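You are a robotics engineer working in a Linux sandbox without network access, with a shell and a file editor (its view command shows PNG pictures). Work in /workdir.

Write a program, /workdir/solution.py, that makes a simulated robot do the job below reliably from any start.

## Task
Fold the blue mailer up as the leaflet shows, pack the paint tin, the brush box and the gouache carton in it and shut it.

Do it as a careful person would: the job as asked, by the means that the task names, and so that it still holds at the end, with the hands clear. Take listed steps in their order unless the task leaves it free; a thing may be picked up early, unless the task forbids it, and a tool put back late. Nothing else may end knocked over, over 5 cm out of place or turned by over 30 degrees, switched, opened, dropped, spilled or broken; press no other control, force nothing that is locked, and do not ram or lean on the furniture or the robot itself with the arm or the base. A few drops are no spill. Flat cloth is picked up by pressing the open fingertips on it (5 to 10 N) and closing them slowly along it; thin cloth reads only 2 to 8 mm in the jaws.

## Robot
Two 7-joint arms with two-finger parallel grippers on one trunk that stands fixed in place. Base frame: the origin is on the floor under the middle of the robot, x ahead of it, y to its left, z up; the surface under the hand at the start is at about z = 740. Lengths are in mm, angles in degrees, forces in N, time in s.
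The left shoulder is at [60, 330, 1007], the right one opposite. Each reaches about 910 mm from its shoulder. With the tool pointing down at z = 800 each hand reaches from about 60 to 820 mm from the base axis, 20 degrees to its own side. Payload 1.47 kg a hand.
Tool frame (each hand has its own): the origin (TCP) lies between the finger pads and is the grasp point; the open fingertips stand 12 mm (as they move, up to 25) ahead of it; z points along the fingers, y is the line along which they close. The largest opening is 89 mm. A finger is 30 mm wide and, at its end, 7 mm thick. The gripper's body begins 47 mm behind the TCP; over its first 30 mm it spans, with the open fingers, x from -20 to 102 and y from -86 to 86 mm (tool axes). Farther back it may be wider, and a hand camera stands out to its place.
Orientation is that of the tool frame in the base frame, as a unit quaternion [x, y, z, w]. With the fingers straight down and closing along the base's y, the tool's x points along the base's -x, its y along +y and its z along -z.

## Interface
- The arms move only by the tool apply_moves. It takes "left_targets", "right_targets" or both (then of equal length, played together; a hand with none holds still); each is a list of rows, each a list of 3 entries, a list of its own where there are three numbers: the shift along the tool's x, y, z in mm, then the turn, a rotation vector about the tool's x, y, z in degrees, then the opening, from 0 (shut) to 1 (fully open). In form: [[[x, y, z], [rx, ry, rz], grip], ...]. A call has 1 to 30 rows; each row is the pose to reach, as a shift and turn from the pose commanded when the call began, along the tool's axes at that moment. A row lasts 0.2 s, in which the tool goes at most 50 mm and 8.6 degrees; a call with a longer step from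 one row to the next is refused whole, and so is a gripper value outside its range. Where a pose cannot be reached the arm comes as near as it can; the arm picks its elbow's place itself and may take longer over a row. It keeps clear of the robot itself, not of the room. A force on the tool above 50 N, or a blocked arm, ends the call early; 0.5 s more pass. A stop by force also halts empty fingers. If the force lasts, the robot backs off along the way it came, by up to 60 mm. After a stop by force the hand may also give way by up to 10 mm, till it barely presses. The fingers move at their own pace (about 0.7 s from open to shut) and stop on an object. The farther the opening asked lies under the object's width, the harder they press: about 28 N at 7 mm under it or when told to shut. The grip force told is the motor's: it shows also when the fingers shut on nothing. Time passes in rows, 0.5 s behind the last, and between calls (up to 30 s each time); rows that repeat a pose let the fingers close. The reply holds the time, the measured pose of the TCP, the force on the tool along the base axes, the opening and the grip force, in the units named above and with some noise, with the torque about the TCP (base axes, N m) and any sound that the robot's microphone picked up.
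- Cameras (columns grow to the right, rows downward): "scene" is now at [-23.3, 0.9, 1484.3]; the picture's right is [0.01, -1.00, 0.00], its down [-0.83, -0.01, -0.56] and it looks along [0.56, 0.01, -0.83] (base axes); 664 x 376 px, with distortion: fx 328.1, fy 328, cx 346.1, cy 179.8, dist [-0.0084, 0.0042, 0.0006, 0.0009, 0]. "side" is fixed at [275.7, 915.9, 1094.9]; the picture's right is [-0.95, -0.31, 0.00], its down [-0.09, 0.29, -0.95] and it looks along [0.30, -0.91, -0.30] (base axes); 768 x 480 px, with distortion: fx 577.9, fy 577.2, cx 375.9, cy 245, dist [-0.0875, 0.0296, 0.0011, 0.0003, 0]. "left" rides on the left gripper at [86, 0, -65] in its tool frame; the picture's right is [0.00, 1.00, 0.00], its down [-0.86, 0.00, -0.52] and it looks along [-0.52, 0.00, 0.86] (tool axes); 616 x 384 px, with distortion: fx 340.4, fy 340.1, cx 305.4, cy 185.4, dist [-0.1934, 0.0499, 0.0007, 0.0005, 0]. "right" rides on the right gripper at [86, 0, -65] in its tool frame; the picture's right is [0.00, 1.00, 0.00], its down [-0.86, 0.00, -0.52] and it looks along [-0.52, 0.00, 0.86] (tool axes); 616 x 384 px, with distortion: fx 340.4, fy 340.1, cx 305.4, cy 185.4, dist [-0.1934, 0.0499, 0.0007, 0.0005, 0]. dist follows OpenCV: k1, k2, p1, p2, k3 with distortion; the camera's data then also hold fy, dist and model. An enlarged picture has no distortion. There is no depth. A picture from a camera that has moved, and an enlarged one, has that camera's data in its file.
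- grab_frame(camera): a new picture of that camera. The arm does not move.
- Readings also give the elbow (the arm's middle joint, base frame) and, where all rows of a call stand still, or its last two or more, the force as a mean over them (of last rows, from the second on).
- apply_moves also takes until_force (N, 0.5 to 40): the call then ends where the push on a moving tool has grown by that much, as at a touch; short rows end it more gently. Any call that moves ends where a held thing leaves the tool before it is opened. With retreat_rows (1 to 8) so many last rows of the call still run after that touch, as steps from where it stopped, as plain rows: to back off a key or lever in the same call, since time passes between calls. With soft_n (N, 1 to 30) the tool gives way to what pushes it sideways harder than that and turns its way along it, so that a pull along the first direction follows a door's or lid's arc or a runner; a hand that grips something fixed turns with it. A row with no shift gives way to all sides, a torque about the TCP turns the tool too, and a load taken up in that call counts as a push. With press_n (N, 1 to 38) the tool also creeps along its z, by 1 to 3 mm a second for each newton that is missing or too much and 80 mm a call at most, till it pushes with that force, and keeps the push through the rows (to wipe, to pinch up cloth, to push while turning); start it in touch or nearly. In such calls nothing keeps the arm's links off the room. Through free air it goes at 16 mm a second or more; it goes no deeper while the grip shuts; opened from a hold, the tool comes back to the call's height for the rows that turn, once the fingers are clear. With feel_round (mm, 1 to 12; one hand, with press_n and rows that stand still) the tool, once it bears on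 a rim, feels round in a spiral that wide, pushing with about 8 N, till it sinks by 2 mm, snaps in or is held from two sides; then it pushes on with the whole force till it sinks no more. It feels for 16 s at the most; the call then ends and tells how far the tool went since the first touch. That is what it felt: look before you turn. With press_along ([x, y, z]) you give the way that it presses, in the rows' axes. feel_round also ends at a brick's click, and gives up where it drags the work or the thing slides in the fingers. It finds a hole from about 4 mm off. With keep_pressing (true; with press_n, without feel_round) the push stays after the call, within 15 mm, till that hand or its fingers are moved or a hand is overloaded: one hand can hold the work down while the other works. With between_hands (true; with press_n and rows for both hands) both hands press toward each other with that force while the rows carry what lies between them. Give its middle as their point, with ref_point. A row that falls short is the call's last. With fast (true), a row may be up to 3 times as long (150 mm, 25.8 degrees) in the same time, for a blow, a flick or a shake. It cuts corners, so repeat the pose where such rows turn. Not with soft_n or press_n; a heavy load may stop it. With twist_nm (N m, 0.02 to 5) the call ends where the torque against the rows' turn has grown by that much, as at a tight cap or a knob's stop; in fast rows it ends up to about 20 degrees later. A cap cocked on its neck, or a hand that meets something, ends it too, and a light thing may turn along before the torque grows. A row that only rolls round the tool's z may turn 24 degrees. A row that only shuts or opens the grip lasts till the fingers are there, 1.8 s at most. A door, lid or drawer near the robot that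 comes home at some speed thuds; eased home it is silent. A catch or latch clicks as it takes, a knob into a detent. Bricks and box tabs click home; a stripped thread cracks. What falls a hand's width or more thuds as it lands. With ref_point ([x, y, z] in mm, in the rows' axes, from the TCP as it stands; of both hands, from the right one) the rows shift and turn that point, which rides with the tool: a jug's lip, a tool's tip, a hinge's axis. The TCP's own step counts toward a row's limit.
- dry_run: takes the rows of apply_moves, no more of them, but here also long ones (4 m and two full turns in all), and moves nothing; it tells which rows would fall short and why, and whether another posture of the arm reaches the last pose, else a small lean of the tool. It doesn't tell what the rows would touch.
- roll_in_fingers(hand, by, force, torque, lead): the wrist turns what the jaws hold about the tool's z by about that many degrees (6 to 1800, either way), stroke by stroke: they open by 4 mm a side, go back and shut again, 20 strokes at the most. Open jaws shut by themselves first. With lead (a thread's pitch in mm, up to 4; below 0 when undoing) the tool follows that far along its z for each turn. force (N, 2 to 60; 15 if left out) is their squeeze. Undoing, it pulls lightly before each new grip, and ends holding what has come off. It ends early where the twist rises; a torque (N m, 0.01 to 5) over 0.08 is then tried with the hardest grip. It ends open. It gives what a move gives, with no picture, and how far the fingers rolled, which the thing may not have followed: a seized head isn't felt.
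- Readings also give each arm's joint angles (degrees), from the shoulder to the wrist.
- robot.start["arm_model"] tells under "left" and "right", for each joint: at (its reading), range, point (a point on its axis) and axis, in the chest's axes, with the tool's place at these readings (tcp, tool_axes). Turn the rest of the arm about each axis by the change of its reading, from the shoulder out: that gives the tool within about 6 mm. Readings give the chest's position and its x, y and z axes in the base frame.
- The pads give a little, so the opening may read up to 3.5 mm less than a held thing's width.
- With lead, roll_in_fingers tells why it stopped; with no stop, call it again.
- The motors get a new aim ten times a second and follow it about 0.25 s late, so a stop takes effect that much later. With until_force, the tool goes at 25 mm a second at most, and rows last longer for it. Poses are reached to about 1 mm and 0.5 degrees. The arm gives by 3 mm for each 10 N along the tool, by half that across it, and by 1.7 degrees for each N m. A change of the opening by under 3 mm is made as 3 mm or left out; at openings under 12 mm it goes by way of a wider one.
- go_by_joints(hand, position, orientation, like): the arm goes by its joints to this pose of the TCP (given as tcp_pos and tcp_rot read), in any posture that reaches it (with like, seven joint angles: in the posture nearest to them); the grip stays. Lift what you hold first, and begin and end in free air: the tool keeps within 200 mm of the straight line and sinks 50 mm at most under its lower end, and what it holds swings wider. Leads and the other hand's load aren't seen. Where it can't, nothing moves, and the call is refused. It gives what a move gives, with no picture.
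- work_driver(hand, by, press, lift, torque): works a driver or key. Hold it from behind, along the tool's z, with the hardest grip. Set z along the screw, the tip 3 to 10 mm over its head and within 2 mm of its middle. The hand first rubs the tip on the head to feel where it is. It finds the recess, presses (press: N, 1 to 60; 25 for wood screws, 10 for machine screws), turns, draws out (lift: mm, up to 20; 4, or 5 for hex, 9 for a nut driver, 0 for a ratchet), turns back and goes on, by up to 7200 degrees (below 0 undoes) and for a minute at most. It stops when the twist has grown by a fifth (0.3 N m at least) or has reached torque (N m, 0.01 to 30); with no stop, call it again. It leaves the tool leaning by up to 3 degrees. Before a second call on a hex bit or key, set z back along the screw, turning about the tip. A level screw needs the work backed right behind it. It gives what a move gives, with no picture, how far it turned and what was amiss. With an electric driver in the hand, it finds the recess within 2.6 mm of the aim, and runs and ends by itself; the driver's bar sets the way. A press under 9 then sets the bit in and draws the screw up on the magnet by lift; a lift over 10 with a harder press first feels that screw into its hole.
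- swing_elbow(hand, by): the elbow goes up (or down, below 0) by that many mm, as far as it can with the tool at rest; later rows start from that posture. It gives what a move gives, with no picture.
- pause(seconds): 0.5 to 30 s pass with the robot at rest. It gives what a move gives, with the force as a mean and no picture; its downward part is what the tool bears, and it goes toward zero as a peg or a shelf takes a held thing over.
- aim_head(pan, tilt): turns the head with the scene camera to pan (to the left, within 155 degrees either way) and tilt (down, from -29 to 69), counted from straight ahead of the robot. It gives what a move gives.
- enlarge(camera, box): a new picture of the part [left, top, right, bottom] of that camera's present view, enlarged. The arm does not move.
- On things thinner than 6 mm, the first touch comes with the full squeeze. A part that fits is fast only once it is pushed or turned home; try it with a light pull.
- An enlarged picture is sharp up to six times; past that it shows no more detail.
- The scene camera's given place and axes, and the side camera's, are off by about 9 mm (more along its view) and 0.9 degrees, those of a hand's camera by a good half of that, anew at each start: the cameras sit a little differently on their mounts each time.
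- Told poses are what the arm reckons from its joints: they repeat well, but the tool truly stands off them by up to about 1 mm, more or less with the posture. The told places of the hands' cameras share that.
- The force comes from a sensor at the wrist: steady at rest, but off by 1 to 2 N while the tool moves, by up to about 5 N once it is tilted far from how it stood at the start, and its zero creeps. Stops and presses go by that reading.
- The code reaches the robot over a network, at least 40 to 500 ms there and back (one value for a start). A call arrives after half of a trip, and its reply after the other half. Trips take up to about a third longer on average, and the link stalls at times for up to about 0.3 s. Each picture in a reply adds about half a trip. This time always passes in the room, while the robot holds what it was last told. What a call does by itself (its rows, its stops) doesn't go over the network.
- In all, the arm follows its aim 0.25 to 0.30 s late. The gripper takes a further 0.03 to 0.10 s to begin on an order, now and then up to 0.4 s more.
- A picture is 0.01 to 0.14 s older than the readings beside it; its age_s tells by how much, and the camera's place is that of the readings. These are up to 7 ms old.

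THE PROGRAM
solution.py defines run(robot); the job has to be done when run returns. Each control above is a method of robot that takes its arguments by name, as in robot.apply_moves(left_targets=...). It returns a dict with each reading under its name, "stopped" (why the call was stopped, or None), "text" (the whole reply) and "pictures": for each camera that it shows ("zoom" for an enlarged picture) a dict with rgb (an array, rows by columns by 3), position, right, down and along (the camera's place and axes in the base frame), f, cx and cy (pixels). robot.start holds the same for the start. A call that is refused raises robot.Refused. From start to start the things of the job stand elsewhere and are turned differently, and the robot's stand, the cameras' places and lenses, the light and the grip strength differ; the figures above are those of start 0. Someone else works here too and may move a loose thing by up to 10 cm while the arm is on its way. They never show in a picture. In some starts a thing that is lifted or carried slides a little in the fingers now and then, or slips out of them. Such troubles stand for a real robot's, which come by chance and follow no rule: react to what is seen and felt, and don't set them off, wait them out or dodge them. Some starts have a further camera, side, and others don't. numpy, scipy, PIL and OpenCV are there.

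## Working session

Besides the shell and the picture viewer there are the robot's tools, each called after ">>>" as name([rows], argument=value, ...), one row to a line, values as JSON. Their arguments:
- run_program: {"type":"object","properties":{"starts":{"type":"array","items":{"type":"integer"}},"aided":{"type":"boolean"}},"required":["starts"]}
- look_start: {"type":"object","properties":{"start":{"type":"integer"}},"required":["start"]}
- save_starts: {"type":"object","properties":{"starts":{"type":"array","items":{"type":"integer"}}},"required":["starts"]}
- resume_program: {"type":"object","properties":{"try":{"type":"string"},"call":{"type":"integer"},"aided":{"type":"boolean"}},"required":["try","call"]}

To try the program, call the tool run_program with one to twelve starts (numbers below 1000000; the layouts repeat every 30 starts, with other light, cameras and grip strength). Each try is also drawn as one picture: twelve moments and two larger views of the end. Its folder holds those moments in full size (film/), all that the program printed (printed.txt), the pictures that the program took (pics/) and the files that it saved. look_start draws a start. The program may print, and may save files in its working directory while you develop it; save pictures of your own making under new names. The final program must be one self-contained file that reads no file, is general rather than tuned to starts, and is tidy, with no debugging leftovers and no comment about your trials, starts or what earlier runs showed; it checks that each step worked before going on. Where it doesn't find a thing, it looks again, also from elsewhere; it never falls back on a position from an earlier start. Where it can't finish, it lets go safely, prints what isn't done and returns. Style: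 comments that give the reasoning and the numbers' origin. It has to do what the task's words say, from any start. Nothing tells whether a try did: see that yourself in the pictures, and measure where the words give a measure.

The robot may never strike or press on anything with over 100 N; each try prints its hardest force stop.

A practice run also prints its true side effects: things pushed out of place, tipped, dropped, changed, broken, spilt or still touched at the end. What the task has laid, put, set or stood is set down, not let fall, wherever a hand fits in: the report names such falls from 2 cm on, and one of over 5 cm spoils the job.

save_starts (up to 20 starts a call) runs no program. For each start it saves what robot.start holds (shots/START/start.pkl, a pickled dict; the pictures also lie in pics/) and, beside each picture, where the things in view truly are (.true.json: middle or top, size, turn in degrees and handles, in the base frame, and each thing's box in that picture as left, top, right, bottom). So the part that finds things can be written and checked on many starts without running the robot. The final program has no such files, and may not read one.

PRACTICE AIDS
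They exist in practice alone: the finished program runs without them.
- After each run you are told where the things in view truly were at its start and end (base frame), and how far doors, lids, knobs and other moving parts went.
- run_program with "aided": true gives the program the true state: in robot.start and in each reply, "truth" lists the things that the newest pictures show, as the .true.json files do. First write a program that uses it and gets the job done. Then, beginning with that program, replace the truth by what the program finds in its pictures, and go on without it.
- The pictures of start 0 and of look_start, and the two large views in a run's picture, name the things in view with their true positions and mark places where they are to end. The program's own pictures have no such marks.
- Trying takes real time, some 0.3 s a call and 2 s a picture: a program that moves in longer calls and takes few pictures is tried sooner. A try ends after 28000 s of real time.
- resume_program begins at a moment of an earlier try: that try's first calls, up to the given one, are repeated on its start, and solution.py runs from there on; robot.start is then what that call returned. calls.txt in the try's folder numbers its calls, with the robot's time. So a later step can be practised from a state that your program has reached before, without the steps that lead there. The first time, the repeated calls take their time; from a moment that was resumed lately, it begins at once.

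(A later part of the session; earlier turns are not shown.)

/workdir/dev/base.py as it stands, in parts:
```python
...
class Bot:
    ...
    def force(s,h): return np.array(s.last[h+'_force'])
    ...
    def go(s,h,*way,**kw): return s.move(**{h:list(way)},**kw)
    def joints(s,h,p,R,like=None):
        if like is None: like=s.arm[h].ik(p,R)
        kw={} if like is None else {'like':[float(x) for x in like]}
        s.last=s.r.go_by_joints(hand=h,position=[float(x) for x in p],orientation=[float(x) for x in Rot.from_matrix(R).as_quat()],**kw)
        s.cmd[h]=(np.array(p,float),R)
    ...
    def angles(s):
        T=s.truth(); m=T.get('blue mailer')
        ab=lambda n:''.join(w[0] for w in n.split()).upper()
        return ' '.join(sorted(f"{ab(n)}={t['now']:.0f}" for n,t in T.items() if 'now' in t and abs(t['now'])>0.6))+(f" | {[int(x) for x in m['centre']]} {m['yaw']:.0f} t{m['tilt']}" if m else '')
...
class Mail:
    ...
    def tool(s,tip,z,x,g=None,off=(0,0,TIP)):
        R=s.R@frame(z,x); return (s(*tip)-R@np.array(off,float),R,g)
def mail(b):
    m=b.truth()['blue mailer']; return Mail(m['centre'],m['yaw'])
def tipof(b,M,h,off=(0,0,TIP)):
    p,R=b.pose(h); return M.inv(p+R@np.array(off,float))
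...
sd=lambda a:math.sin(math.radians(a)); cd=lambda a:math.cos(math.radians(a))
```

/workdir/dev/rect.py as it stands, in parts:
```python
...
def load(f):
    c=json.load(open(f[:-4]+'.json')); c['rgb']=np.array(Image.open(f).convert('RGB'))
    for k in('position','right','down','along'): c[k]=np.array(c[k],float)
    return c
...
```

```bash
cd /workdir && ls && ls dev runs view | head -120 && cat dev/base.py
```

```text
dev
pics
runs
shots
solution.py
start0
view
dev:
base.py
e1.py
e2.py
e3.py
e4.py
e5.py
fitk.py
mk.sh
mont.py
out.sh
rect.py
summ.py

runs:
003_start0
004_start0
005_start4
006_start2
007_start2
008_start2
009_start2
010_start2
011_start2
012_start2
013_start2
014_start2
015_start0
016_start2
017_start2
018_start2
019_start2
020_start0

view:
leaf.png
m.png
r.png
scenes0.png
scenes1.png
scenes2.png
import numpy as np, json, pickle, math, cv2
from scipy.spatial.transform import Rotation as Rot
from PIL import Image
np.set_printoptions(precision=1, suppress=True, linewidth=160)
HANDS=('left','right')
def unit(v):
    v=np.asarray(v,float); return v/np.linalg.norm(v)
def rot(axis,deg): return Rot.from_rotvec(unit(axis)*np.radians(deg)).as_matrix()
def frame(z,x):
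    z=unit(z); x=np.asarray(x,float); x=unit(x-z*(x@z)); return np.column_stack([x,np.cross(z,x),z])
def rv(R): return np.degrees(Rot.from_matrix(R).as_rotvec())
ARM_MODEL={'left': {'at': [39.3, -15.33, -14.47, 122.71, -4.05, 72.09, -153.37], 'range': [[-175.0, 175.0], [-116.0, 118.0], [-175.0, 175.0], [-3.0, 181.0], [-175.0, 175.0], [-95.0, 178.0], [-175.0, 175.0]], 'point': [[60.0, 330.0, 0.0], [60.0, 330.0, 0.0], [0.0, 379.1, 282.6], [46.3, 358.2, 296.0], [361.6, 206.7, 264.9], [361.6, 206.7, 264.9], [429.8, 172.7, 168.1]], 'axis': [[0.0, 0.0, -1.0], [0.6334, 0.7739, 0.0], [0.2046, -0.1675, -0.9644], [0.4268, 0.9019, -0.0661], [-0.8518, 0.4255, 0.3057], [0.4472, 0.8944, 0.0011], [-0.0022, -0.0002, 1.0]], 'slides': [False, False, False, False, False, False, False], 'tcp': [430.1, 172.7, 18.3], 'tool_axes': [[-1.0, -0.0012, -0.0022], [-0.0012, 1.0, 0.0002], [0.0022, 0.0002, -1.0]]}, 'right': {'at': [47.53, -26.19, -25.11, 127.88, -11.11, 76.37, -152.65], 'range': [[-175.0, 175.0], [-116.0, 118.0], [-175.0, 175.0], [-3.0, 181.0], [-175.0, 175.0], [-95.0, 178.0], [-175.0, 175.0]], 'point': [[60.0, -330.0, 0.0], [60.0, -330.0, 0.0], [-27.3, -425.4, 262.9], [17.9, -409.0, 283.9], [336.3, -261.0, 277.2], [336.3, -261.0, 277.2], [403.8, -226.0, 180.2]], 'axis': [[0.0, 0.0, 1.0], [-0.7377, 0.6752, 0.0], [-0.298, -0.3256, 0.8973], [-0.4109, 0.8922, 0.1873], [0.8631, 0.4469, -0.2354], [-0.4598, 0.888, 0.0], [0.0002, 0.0001, -1.0]], 'slides': [False, False, False, False, False, False, False], 'tcp': [403.8, -226.0, 30.4], 'tool_axes': [[-1.0, -0.0004, -0.0002], [-0.0004, 1.0, 0.0001], [0.0002, 0.0001, -1.0]]}}
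class Arm:
    def __init__(s,h):
        m=ARM_MODEL[h]; s.at=np.array(m['at']); s.lo,s.hi=np.array(m['range']).T
        s.pt=np.array(m['point'])+[0,0,1007.]; s.ax=np.array([unit(a) for a in m['axis']]); s.tcp=np.array(m['tcp'])+[0,0,1007.]; s.R0=np.array(m['tool_axes']).T
    def fk(s,q):
        R=np.eye(3); t=np.zeros(3); P=[]; A=[]
        Rs=Rot.from_rotvec(s.ax*np.radians(q-s.at)[:,None]).as_matrix()
        for i in range(7):
            P.append(R@s.pt[i]+t); A.append(R@s.ax[i]); t=t+R@(s.pt[i]-Rs[i]@s.pt[i]); R=R@Rs[i]
        return R@s.tcp+t,R@s.R0,np.array(P),np.array(A)
    def solve(s,p,R,q,w3=None):
        q=np.array(q,float)
        for it in range(60):
            x,Q,P,A=s.fk(q); e=np.r_[p-x,200*Rot.from_matrix(R@Q.T).as_rotvec()]
            if np.linalg.norm(e)<0.5: return q
            J=np.vstack([np.cross(A,x-P).T,200*A.T])
            if w3 is not None: J[:,2]=0
            d=np.degrees(J.T@np.linalg.solve(J@J.T+100*np.eye(6),e)); q=q+d*min(1,25/abs(d).max())
            q[6]=(q[6]+180)%360-180; q[:6]=np.clip(q,s.lo,s.hi)[:6]
        return None
    def ik(s,p,R):
        best=None
        for j3 in (0,-25,25,-50,50):
            d=p-s.pt[0]; j1=np.degrees(np.arctan2(d[1],d[0]))*s.ax[0][2]
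            q=s.solve(p,R,[j1,0,j3,100,0,70,0],w3=0)
            if q is None: continue
            m=min((q-s.lo).min(),(s.hi-q).min()); c=abs(j3)*0.3+max(0,40-m)*2
            if best is None or c<best[0]: best=(c,q)
        return None if best is None else best[1]
class Bot:
    def __init__(s,robot):
        s.r=robot; s.last=robot.start; s.cmd={}; s.grip={}; s.arm={}
        for h in HANDS:
            s.arm[h]=Arm(h); s.sync(h); s.grip[h]=min(1,s.last[h+'_opening']/88.8)
    def pose(s,h): return np.array(s.last[h+'_tcp_pos'],float),Rot.from_quat(s.last[h+'_tcp_rot']).as_matrix()
    def sync(s,h): s.cmd[h]=s.pose(h)
    def force(s,h): return np.array(s.last[h+'_force'])
    def rows(s,h,way,step,turn):
        p,R=s.cmd[h]; g=s.grip[h]; out=[]
        for w in way:
            q=p if w[0] is None else np.asarray(w[0],float); Q=R if w[1] is None else w[1]
            if len(w)>2 and w[2] is not None: g=w[2]
            d=Rot.from_matrix(R.T@Q).as_rotvec()
            n=max(1,math.ceil(np.linalg.norm(q-p)/step-1e-6),math.ceil(np.degrees(np.linalg.norm(d))/turn-1e-6))
            out.append([n,p,R,q,d,g]); p,R=q,Q
        return out
    def move(s,left=None,right=None,step=40,turn=8,**kw):
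        W={h:w for h,w in zip(HANDS,(left,right)) if w is not None}
        S={h:s.rows(h,w,step,turn) for h,w in W.items()}
        m=max(len(x) for x in S.values()); P={h:[] for h in S}
        for i in range(m):
            n=max(x[i][0] for x in S.values() if i<len(x))
            for h,x in S.items():
                if i<len(x):
                    _,p,R,q,d,g=x[i]
                    P[h]+=[(p+(q-p)*k/n,R@Rot.from_rotvec(d*k/n).as_matrix(),g) for k in range(1,n+1)]
                else: P[h]+=[P[h][-1]]*n
        N=len(next(iter(P.values())))
        for a in range(0,N,30):
            args={}
            for h in P:
                p0,R0=s.cmd[h]
                args[h+'_targets']=[[[float(x) for x in R0.T@(p-p0)],[float(x) for x in rv(R0.T@R)],float(g)] for p,R,g in P[h][a:a+30]]
            s.last=s.r.apply_moves(**args,**kw)
            for h in P:
                p,R,g=P[h][min(a+30,N)-1]; s.cmd[h]=(p,R); s.grip[h]=g
            if s.last['stopped'] or 'press_n' in kw or 'soft_n' in kw:
                if s.last['stopped']: print('   STOP',s.last['stopped'][:200]) if 'as much as was asked' not in s.last['stopped'] else None
                for h in P: s.sync(h)
                if s.last['stopped']: break
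            for h in P:
                e=np.linalg.norm(s.pose(h)[0]-s.cmd[h][0]); ea=np.linalg.norm(rv(s.pose(h)[1].T@s.cmd[h][1]))
                if e>30 or ea>8 or (h+' hand out of reach') in s.last['text']:
                    print('   OFF',h,round(e),round(ea),[l for l in s.last['text'].split('\n') if not l.startswith(('left_','right_','chest','head','time'))],s.last[h+'_joint angles']); s.sync(h); raise SystemExit
            for k in s.last:
                if 'short' in k or 'sound' in k or 'hear' in k: print('   NOTE',k,s.last[k])
        return s.last
    def go(s,h,*way,**kw): return s.move(**{h:list(way)},**kw)
    def joints(s,h,p,R,like=None):
        if like is None: like=s.arm[h].ik(p,R)
        kw={} if like is None else {'like':[float(x) for x in like]}
        s.last=s.r.go_by_joints(hand=h,position=[float(x) for x in p],orientation=[float(x) for x in Rot.from_matrix(R).as_quat()],**kw)
        s.cmd[h]=(np.array(p,float),R)
    def press(s,h,n=15,along=None,rows=4):
        d=s.cmd[h][1].T@(DOWN if along is None else along)
        return s.go(h,*[(None,None)]*rows,press_n=n,keep_pressing=True,press_along=[float(x) for x in d])
    def truth(s): return {t['name'].replace('blue mailer ',''):t for t in s.last.get('truth',[])}
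    def angles(s):
        T=s.truth(); m=T.get('blue mailer')
        ab=lambda n:''.join(w[0] for w in n.split()).upper()
        return ' '.join(sorted(f"{ab(n)}={t['now']:.0f}" for n,t in T.items() if 'now' in t and abs(t['now'])>0.6))+(f" | {[int(x) for x in m['centre']]} {m['yaw']:.0f} t{m['tilt']}" if m else '')
    def zoom(s,cam,P,half):
        c=s.r.start['pictures'].get(cam) if cam in('side',) and cam in s.r.start.get('pictures',{}) else None
        if c is None: c=s.r.grab_frame(camera=cam)['pictures'][cam]
        d=np.asarray(P,float)-c['position']; z=d@c['along']; x=c['cx']+c['f']*(d@c['right'])/z; y=c['cy']+c['f']*(d@c['down'])/z
        H,W=c['rgb'].shape[:2]; w=min(half*c['f']/z,W/2); hh=w*H/W
        x=np.clip(x,w,W-w); y=np.clip(y,hh,H-hh)
        r=s.r.enlarge(camera=cam,box=[int(x-w),int(y-hh),int(x+w),int(y+hh)]); return r['pictures']['zoom']
DOWN=np.array([0,0,-1.]); UP=-DOWN

TIP=24.0
class Mail:
    def __init__(s,c,yaw): s.o=np.array([c[0],c[1],740.]); s.R=rot(UP,yaw); s.u,s.v=s.R[:,0],s.R[:,1]
    def __call__(s,u,v,w): return s.o+s.R@np.array([u,v,w],float)
    def inv(s,p): return s.R.T@(np.asarray(p)-s.o)
    def tool(s,tip,z,x,g=None,off=(0,0,TIP)):
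        R=s.R@frame(z,x); return (s(*tip)-R@np.array(off,float),R,g)
def mail(b):
    m=b.truth()['blue mailer']; return Mail(m['centre'],m['yaw'])
def tipof(b,M,h,off=(0,0,TIP)):
    p,R=b.pose(h); return M.inv(p+R@np.array(off,float))
def rep(b,M,tag=''):
    print(tag,'|',b.angles(),'| L',tipof(b,M,'left'),M.R.T@b.force('left'),'R',tipof(b,M,'right'),M.R.T@b.force('right'))
sd=lambda a:math.sin(math.radians(a)); cd=lambda a:math.cos(math.radians(a))
```

```bash
cd /workdir && cat dev/e3.py && cat dev/e5.py && cat dev/mk.sh dev/out.sh dev/mont.py dev/rect.py dev/summ.py
```

```text
def run(robot):
    b=Bot(robot); M=mail(b)
    L=lambda u,v,w: M.tool((u,v,w),[0,-sd(30),-cd(30)],[0,1,0],0.7)
    Rt=lambda u,v,w,t=0: M.tool((u,v,w),[0,sd(t),-cd(t)],[-1,0,0],0)
    U=32; S=(None,None)
    b.joints('left',*L(-40,40,200)[:2]); b.joints('right',*Rt(80,-150,200)[:2])
    b.move(left=[L(U,-15,20)],right=[Rt(U,-142,10)])
    b.go('left',L(U,-15,-5),until_force=2)
    b.go('right',Rt(U,-142,-8),until_force=2)
    w0=tipof(b,M,'right')[2]; print('w0',w0)
    p,R=b.cmd['left']; b.go('left',(p+DOWN*12-M.v*12,R),S,S,step=3); rep(b,M,'hold')
    def sh(tag):
        f=-M.R.T@b.force('right'); t=tipof(b,M,'right'); m=b.truth()['blue mailer']; c=M.inv(m['centre'])
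        print(tag,t,f,f"M={(f[1]*(t[2]-2.5)+f[2]*(c[1]-61.5-t[1]-6.5))/1000:.3f}",b.angles(),M.R.T@b.force('left'))
    r=69-12
    arc=lambda a: Rt(U,-61.5-6.5-r*cd(a),w0+(r+4)*sd(a))
    b.go('right',Rt(U,-140,w0-1.2),Rt(U,-126,w0-1.2),S,S,step=2); sh('a0')
    for a in (5,10,15,20,25,30,35):
        b.go('right',arc(a),S,S,step=2); sh(f'a{a}')
    t=tipof(b,M,'right')
    b.go('right',Rt(U,-150,t[2]),step=3); sh('rel')
    if b.truth()['front wall']['now']<8: return
    b.go('right',Rt(U,-150,3),Rt(U,-122,3),Rt(U,-118,20,10),Rt(U,-118,25,30),step=10); sh('under')
    for v in (-105,-92,-80,-72,-64,-56):
        b.go('right',Rt(U,v,35,30),S,S,step=2); sh(f'v{v}')
        b.go('right',Rt(U,-125,30,30),step=10); sh('   rel')
def run(robot):
    b=Bot(robot); M=mail(b); S=(None,None); log=[]
    W=Mail((0,0),0)
    for h,xy,z,x in (('right',(340,-90),DOWN,[0,1,0]),('right',(720,-60),[sd(25),0,-cd(25)],[1,0,0]),('left',(420,520),[0,-sd(25),-cd(25)],[1,0,0])):
        T=lambda w: W.tool((*xy,w),z,x,0)
        b.joints(h,*T(100)[:2]); b.go(h,T(14)); b.go(h,T(-8),until_force=2); b.go(h,(b.cmd[h][0]+UP*3,None),S); p,R=b.cmd[h]; p=p-UP*3
        for d in ((0,0,-4),(0,0,-9),(4,0,-9),(-5,0,-9),(0,0,-9),(0,5,-9),(0,-5,-9)):
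            b.go(h,(p+d,R),S,S,S,step=3); log.append((h,p+d,R,*b.pose(h),b.force(h),b.last[h+'_moment'],b.last[h+'_joint angles']))
        b.go(h,T(150))
    pickle.dump(log,open('comp.pkl','wb'))
    L=lambda M,w: M.tool((0,40,w),DOWN,[0,1,0],0.8,off=(0,0,18))
    b.joints('left',*L(M,100)[:2]); b.go('left',L(M,12),S,S); b.go('left',L(M,-8),until_force=2); w0=tipof(b,M,'left',(0,0,18))[2]; print(w0)
    b.go('left',L(M,w0-5),S,S); rep(b,M)
    for c,yaw in (((470,246),-105),((420,265),-90)):
        N=Mail(c,yaw); b.go('left',L(N,w0-5),S,S,step=12,turn=4); rep(b,N,str((c,yaw)))
    b.go('left',L(N,60)); rep(b,N)
#!/bin/bash
cd /workdir; cat dev/base.py "$@" > solution.py
#!/bin/bash
cd /workdir; d=$(ls -d runs/* | sort -V | tail -1); echo $d; cut -c1-${1:-260} $d/printed.txt; tail -1 $d/calls.txt; ls $d/pics | grep png | grep -v '^000' | tr '\n' ' '
import sys,glob
from PIL import Image, ImageDraw
# mont.py out cols width files...
out,cols,w=sys.argv[1],int(sys.argv[2]),int(sys.argv[3]); fs=sys.argv[4:]
h=int(w*0.625); rows=(len(fs)+cols-1)//cols
W=Image.new('RGB',(w*cols,h*rows))
for i,f in enumerate(fs):
    im=Image.open(f).convert('RGB'); s=min(w/im.width,h/im.height); im=im.resize((int(im.width*s),int(im.height*s)),Image.LANCZOS)
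    ImageDraw.Draw(im).text((3,3),f.split('/')[-1][:-4],fill=(255,255,0))
    W.paste(im,(w*(i%cols),h*(i//cols)))
W.save(out)
import json,numpy as np,cv2
from PIL import Image
def load(f):
    c=json.load(open(f[:-4]+'.json')); c['rgb']=np.array(Image.open(f).convert('RGB'))
    for k in('position','right','down','along'): c[k]=np.array(c[k],float)
    return c
def project(c,P):
    d=np.asarray(P,float)-c['position']; z=d@c['along']; x=d@c['right']/z; y=d@c['down']/z
    if 'dist' in c:
        k1,k2,p1,p2,k3=c['dist']; r=x*x+y*y; g=1+k1*r+k2*r*r+k3*r**3
        x,y=x*g+2*p1*x*y+p2*(r+2*x*x),y*g+p1*(r+2*y*y)+2*p2*x*y
    return np.stack([c['cx']+c['f']*x,c['cy']+c.get('fy',c['f'])*y],-1)
def rectify(c,o,yaw,z,U,V,s):
    u,v=np.meshgrid(np.arange(U[0],U[1],1/s),np.arange(V[1],V[0],-1/s)); a=np.radians(yaw)
    P=np.stack([o[0]+u*np.cos(a)-v*np.sin(a),o[1]+u*np.sin(a)+v*np.cos(a),0*u+z],-1)
    m=project(c,P).astype(np.float32)
    return cv2.remap(c['rgb'],m[...,0],m[...,1],cv2.INTER_CUBIC)
import json,glob,pickle,numpy as np
for s in range(30):
    T={}
    for f in glob.glob(f'shots/{s}/pics/*.true.json'):
        for t in json.load(open(f))['things']: T[t['name']]=t
    d=pickle.load(open(f'shots/{s}/start.pkl','rb'))
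    o=f"{s:2d} "
    for n in ['blue mailer','goods board','paint tin','brush box','gouache carton']:
        t=T.get(n)
        o+= f"| {[int(x) for x in t['centre']]} {[int(x) for x in t['size']]} {t['yaw']:.0f} " if t else '| none '
    print(o, list(d['pictures']), T.get('blue mailer inside',{}).get('size'))
    print('     ',[n for n in T if not n.startswith('blue') and n not in ['goods board','paint tin','brush box','gouache carton']], d['left_tcp_pos'], d['right_tcp_pos'], d['chest position'])
```

View /workdir/start0/pics/000_scene.png

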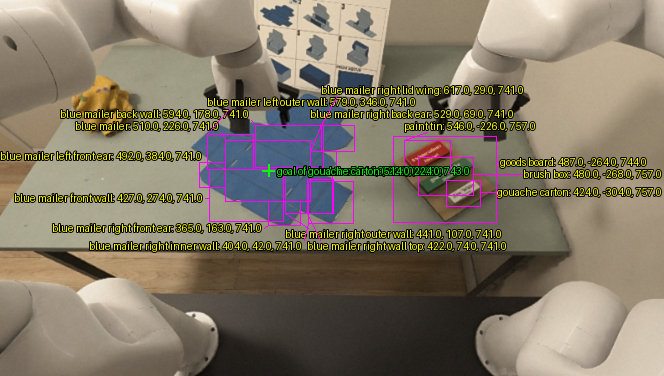

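View /workdir/view/leaf.png

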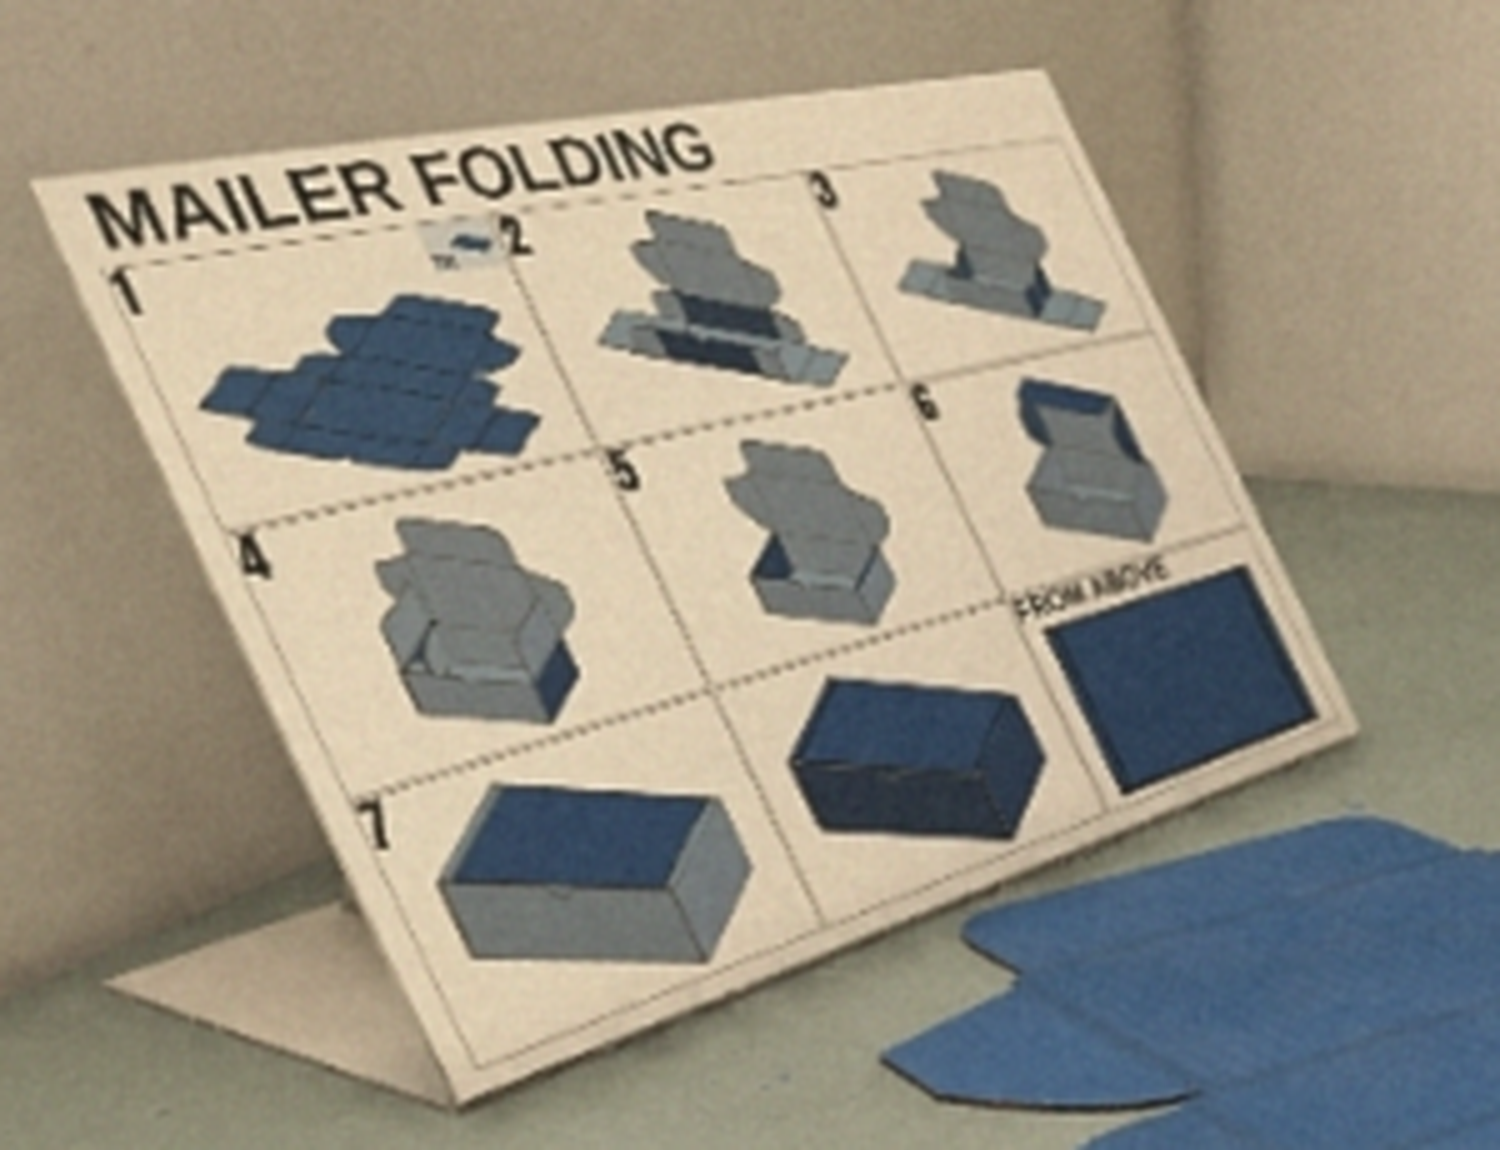

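View /workdir/view/r.png

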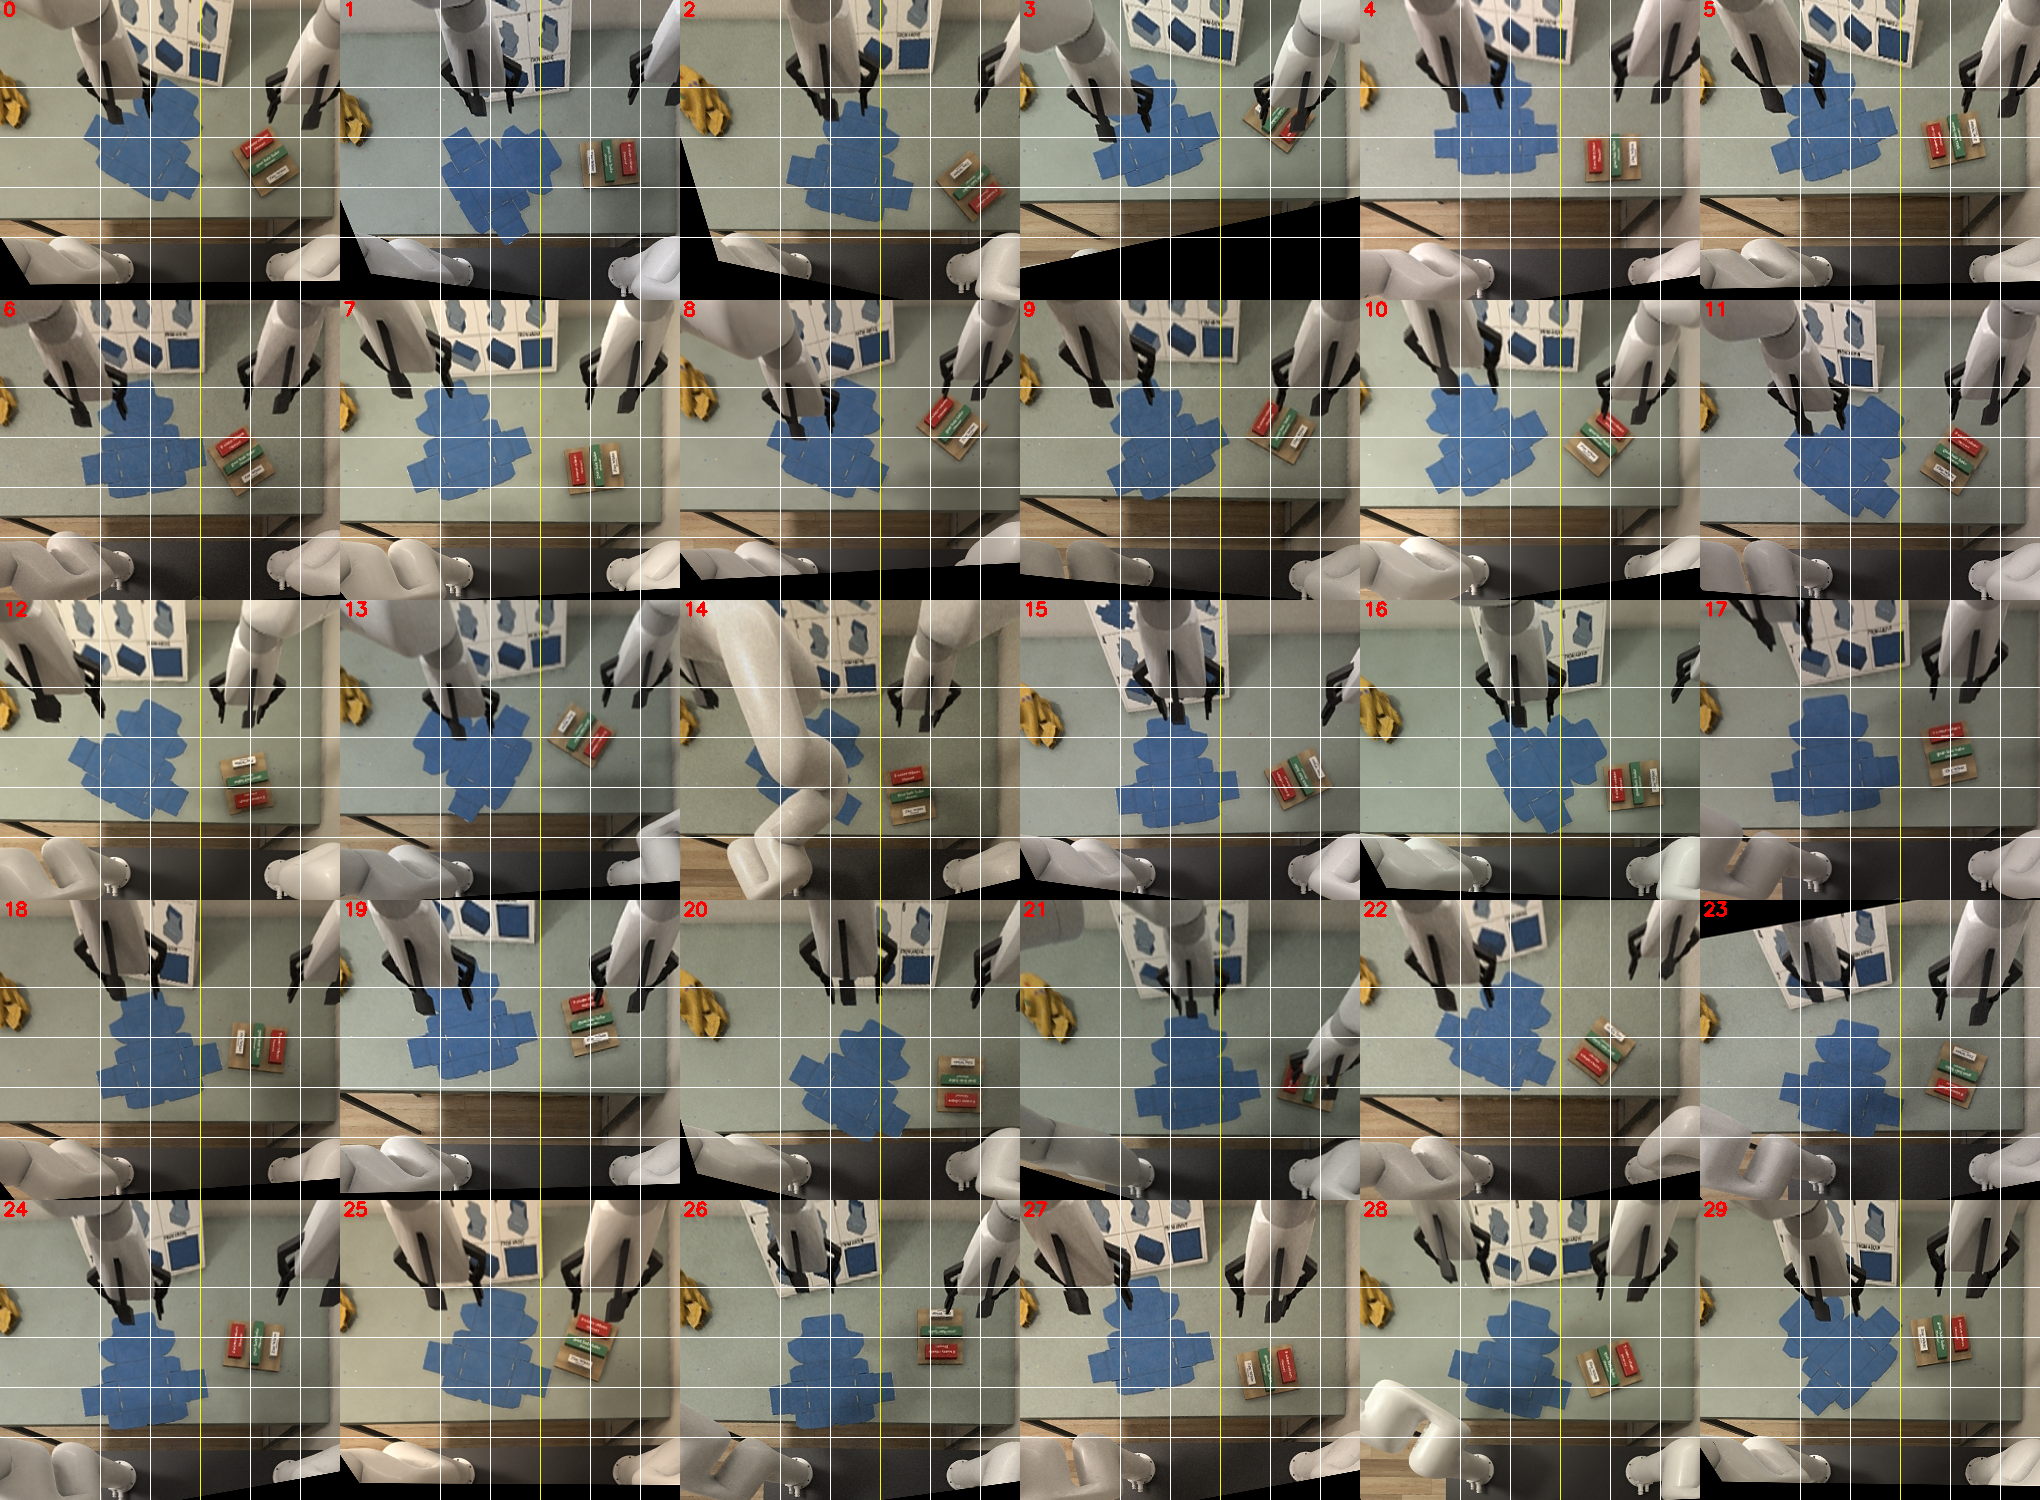

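```bash
cd /workdir && python3 dev/summ.py | grep -v '^   ' | cut -c1-110; python3 - <<'E'
import json
T={}
import glob
for f in glob.glob('shots/0/pics/*.true.json'):
    for t in json.load(open(f))['things']: T[t['name']]=t
for n in ['blue mailer','blue mailer inside','blue mailer front wall','blue mailer right inner wall','blue mailer lid','paint tin']:
    print(n, T.get(n))
print(list(T))
E
```

```text
 0 | [510, 226, 741] [206, 123, 3] -120 | [487, -264, 744] [180, 220, 9] -57 | [546, -226, 757] [125, 52, 16] 
 1 | [410, 220, 741] [206, 123, 3] -149 | [496, -272, 744] [180, 220, 9] -174 | [503, -342, 757] [125, 52, 16]
 2 | [402, 117, 741] [206, 123, 3] -103 | [389, -363, 744] [180, 220, 9] 132 | [336, -410, 757] [125, 52, 16] 
 3 | [581, 255, 741] [206, 123, 3] -71 | [681, -227, 744] [180, 220, 9] 142 | [638, -282, 757] [125, 52, 16] 1
 4 | [595, 258, 741] [206, 123, 3] -88 | [520, -207, 744] [180, 220, 9] 2 | [517, -137, 757] [125, 52, 16] 2 |
 5 | [579, 260, 741] [206, 123, 3] -72 | [571, -206, 744] [180, 220, 9] 12 | [557, -137, 757] [125, 52, 16] 12
 6 | [481, 225, 741] [206, 123, 3] -81 | [477, -164, 744] [180, 220, 9] -58 | [537, -127, 757] [125, 52, 16] -
 7 | [516, 285, 741] [206, 123, 3] -71 | [480, -215, 744] [180, 220, 9] 8 | [470, -146, 757] [125, 52, 16] 8 |
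 8 | [535, 232, 741] [206, 123, 3] -113 | [652, -264, 744] [180, 220, 9] -39 | [696, -209, 757] [125, 52, 16] 
 9 | [527, 219, 741] [206, 123, 3] -64 | [631, -224, 744] [180, 220, 9] -29 | [665, -163, 757] [125, 52, 16] -
10 | [532, 275, 741] [206, 123, 3] -62 | [571, -170, 744] [180, 220, 9] -132 | [623, -216, 757] [125, 52, 16] 
11 | [474, 235, 741] [206, 123, 3] -126 | [516, -207, 744] [180, 220, 9] -123 | [574, -245, 757] [125, 52, 16]
12 | [450, 284, 741] [206, 123, 3] -117 | [425, -191, 744] [180, 220, 9] 102 | [357, -205, 757] [125, 52, 16] 
13 | [522, 204, 741] [206, 123, 3] -29 | [631, -171, 744] [180, 220, 9] 147 | [592, -230, 757] [125, 52, 16] 1
14 | [429, 302, 741] [206, 123, 3] -121 | [381, -130, 744] [180, 220, 9] -79 | [449, -116, 757] [125, 52, 16] 
15 | [387, 173, 741] [206, 123, 3] -83 | [433, -315, 744] [180, 220, 9] 25 | [403, -252, 757] [125, 52, 16] 25
16 | [452, 117, 741] [206, 123, 3] -150 | [406, -294, 744] [180, 220, 9] 7 | [398, -225, 757] [125, 52, 16] 7 
17 | [405, 244, 741] [206, 123, 3] -82 | [495, -193, 744] [180, 220, 9] -78 | [563, -178, 757] [125, 52, 16] -
18 | [471, 167, 741] [206, 123, 3] -76 | [559, -227, 744] [180, 220, 9] 174 | [552, -297, 757] [125, 52, 16] 1
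19 | [567, 270, 741] [206, 123, 3] -76 | [632, -187, 744] [180, 220, 9] -75 | [700, -169, 757] [125, 52, 16] -
20 | [346, 109, 741] [206, 123, 3] -120 | [389, -330, 744] [180, 220, 9] 87 | [319, -327, 757] [125, 52, 16] 8
21 | [383, 99, 741] [206, 123, 3] -80 | [425, -345, 744] [180, 220, 9] -15 | [443, -277, 757] [125, 52, 16] -1
22 | [554, 261, 741] [206, 123, 3] -114 | [546, -170, 744] [180, 220, 9] 52 | [491, -128, 757] [125, 52, 16] 5
23 | [345, 241, 741] [206, 123, 3] -103 | none | [371, -191, 757] [125, 52, 16] 69 | [443, -220, 757] [160, 36
24 | [391, 235, 741] [206, 123, 3] -81 | none | [578, -125, 757] [125, 52, 16] -7 | [569, -202, 757] [160, 36,
25 | [468, 216, 741] [206, 123, 3] -104 | [542, -169, 744] [180, 220, 9] -111 | [608, -194, 757] [125, 52, 16]
26 | [382, 194, 741] [206, 123, 3] -82 | [614, -234, 744] [180, 220, 9] 91 | [544, -235, 757] [125, 52, 16] 91
27 | [503, 281, 741] [206, 123, 3] -80 | [438, -183, 744] [180, 220, 9] -169 | [452, -251, 757] [125, 52, 16] 
28 | [427, 207, 741] [206, 123, 3] -105 | [476, -195, 744] [180, 220, 9] -160 | [501, -261, 757] [125, 52, 16]
29 | [496, 195, 741] [206, 123, 3] -43 | [581, -164, 744] [180, 220, 9] -171 | [592, -233, 757] [125, 52, 16] 
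blue mailer {'name': 'blue mailer', 'centre': [510.0, 226.0, 741.0], 'size': [206.0, 123.0, 3.0], 'yaw': -120.0, 'tilt': 0, 'foot_top_z': [740.0, 743.0], 'box': [250, 58, 455, 225]}
blue mailer inside {'name': 'blue mailer inside', 'top': [514.0, 224.0, 743.0], 'size': [162.0, 96.0], 'yaw': -120.0}
blue mailer front wall {'name': 'blue mailer front wall', 'centre': [427.0, 274.0, 741.0], 'moves': 'turns', 'axis': [0.5, 0.87, 0.0], 'pivot': [457.0, 257.0, 741.0], 'now': 0.0, 'shut_open': [90.0, 0.0], 'box': [305, -3, 494, 151]}
blue mailer right inner wall {'name': 'blue mailer right inner wall', 'centre': [404.0, 42.0, 741.0], 'handles': [[391.0, 19.0, 741.0]], 'moves': 'turns', 'axis': [-0.87, 0.5, 0.0], 'pivot': [421.0, 71.0, 741.0], 'now': 0.0, 'shut_open': [90.0, 0.0], 'box': [134, -9, 235, 123]}
blue mailer lid None
paint tin {'name': 'paint tin', 'centre': [546.0, -226.0, 757.0], 'size': [125.0, 52.0, 16.0], 'yaw': -57.0, 'tilt': 0, 'foot_top_z': [749.0, 765.0], 'box': [-19, 145, 52, 221]}
['blue mailer', 'paint tin', 'blue mailer inside', 'brush box', 'gouache carton', 'blue mailer right front ear', 'blue mailer right outer wall', 'blue mailer right wall top', 'blue mailer front wall', 'goods board', 'blue mailer right inner wall', 'blue mailer right back ear', 'blue mailer back wall', 'blue mailer left front ear', 'blue mailer left outer wall', 'blue mailer right lid wing']
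```

```bash
cd /workdir && cat >> dev/base.py <<'E'
FULL=88.8
def tipz(g): return 12-42.04+math.sqrt(55**2-(g/2-8.9)**2)
S=(None,None)
def st(b,h): return f"g={b.last[h+'_opening']:.1f}/{b.last[h+'_grip_force']:.0f}N"
E
cat > dev/e6.py <<'E'
def run(robot):
    b=Bot(robot); M=mail(b); U=-45; h='left'
    A=lambda v,w,f,g: M.tool((U,v,w),[0,-sd(f),-cd(f)],[1,0,0],g/FULL,off=(0,-g/2-6.3,tipz(g)))
    def sh(tag): 
        g=b.last['left_opening']; print(tag,tipof(b,M,h,(0,-g/2-6.3,tipz(g))),tipof(b,M,h,(0,g/2,tipz(g))),M.R.T@b.force(h),st(b,h),b.angles())
    vA=-134+FULL+6.3
    b.joints(h,*A(vA,100,-2,FULL)[:2]); b.go(h,A(vA,12,-2,FULL),S); b.go(h,A(vA,-8,-2,FULL),until_force=3); sh('touch')
    w0=tipof(b,M,h,(0,-FULL/2-6.3,12))[2]; D=9
    b.go(h,A(vA,w0-D,-2,FULL),S,S,step=3); sh('press')
    b.go(h,A(vA,w0-D,-2,83),S,S); sh('g83')
    for f,g in ((5,80),(13,77),(21,74),(29,71),(37,68),(45,65)):
        b.go(h,A(vA,w0-D,f,g),S,S,turn=4); sh(f'f{f}')
    b.go(h,A(vA,w0+10,45,FULL),S,S); sh('rel')
    b.go(h,A(vA,w0+80,20,FULL)); sh('up')
E
dev/mk.sh dev/e6.py
```

```text
(no output)
```

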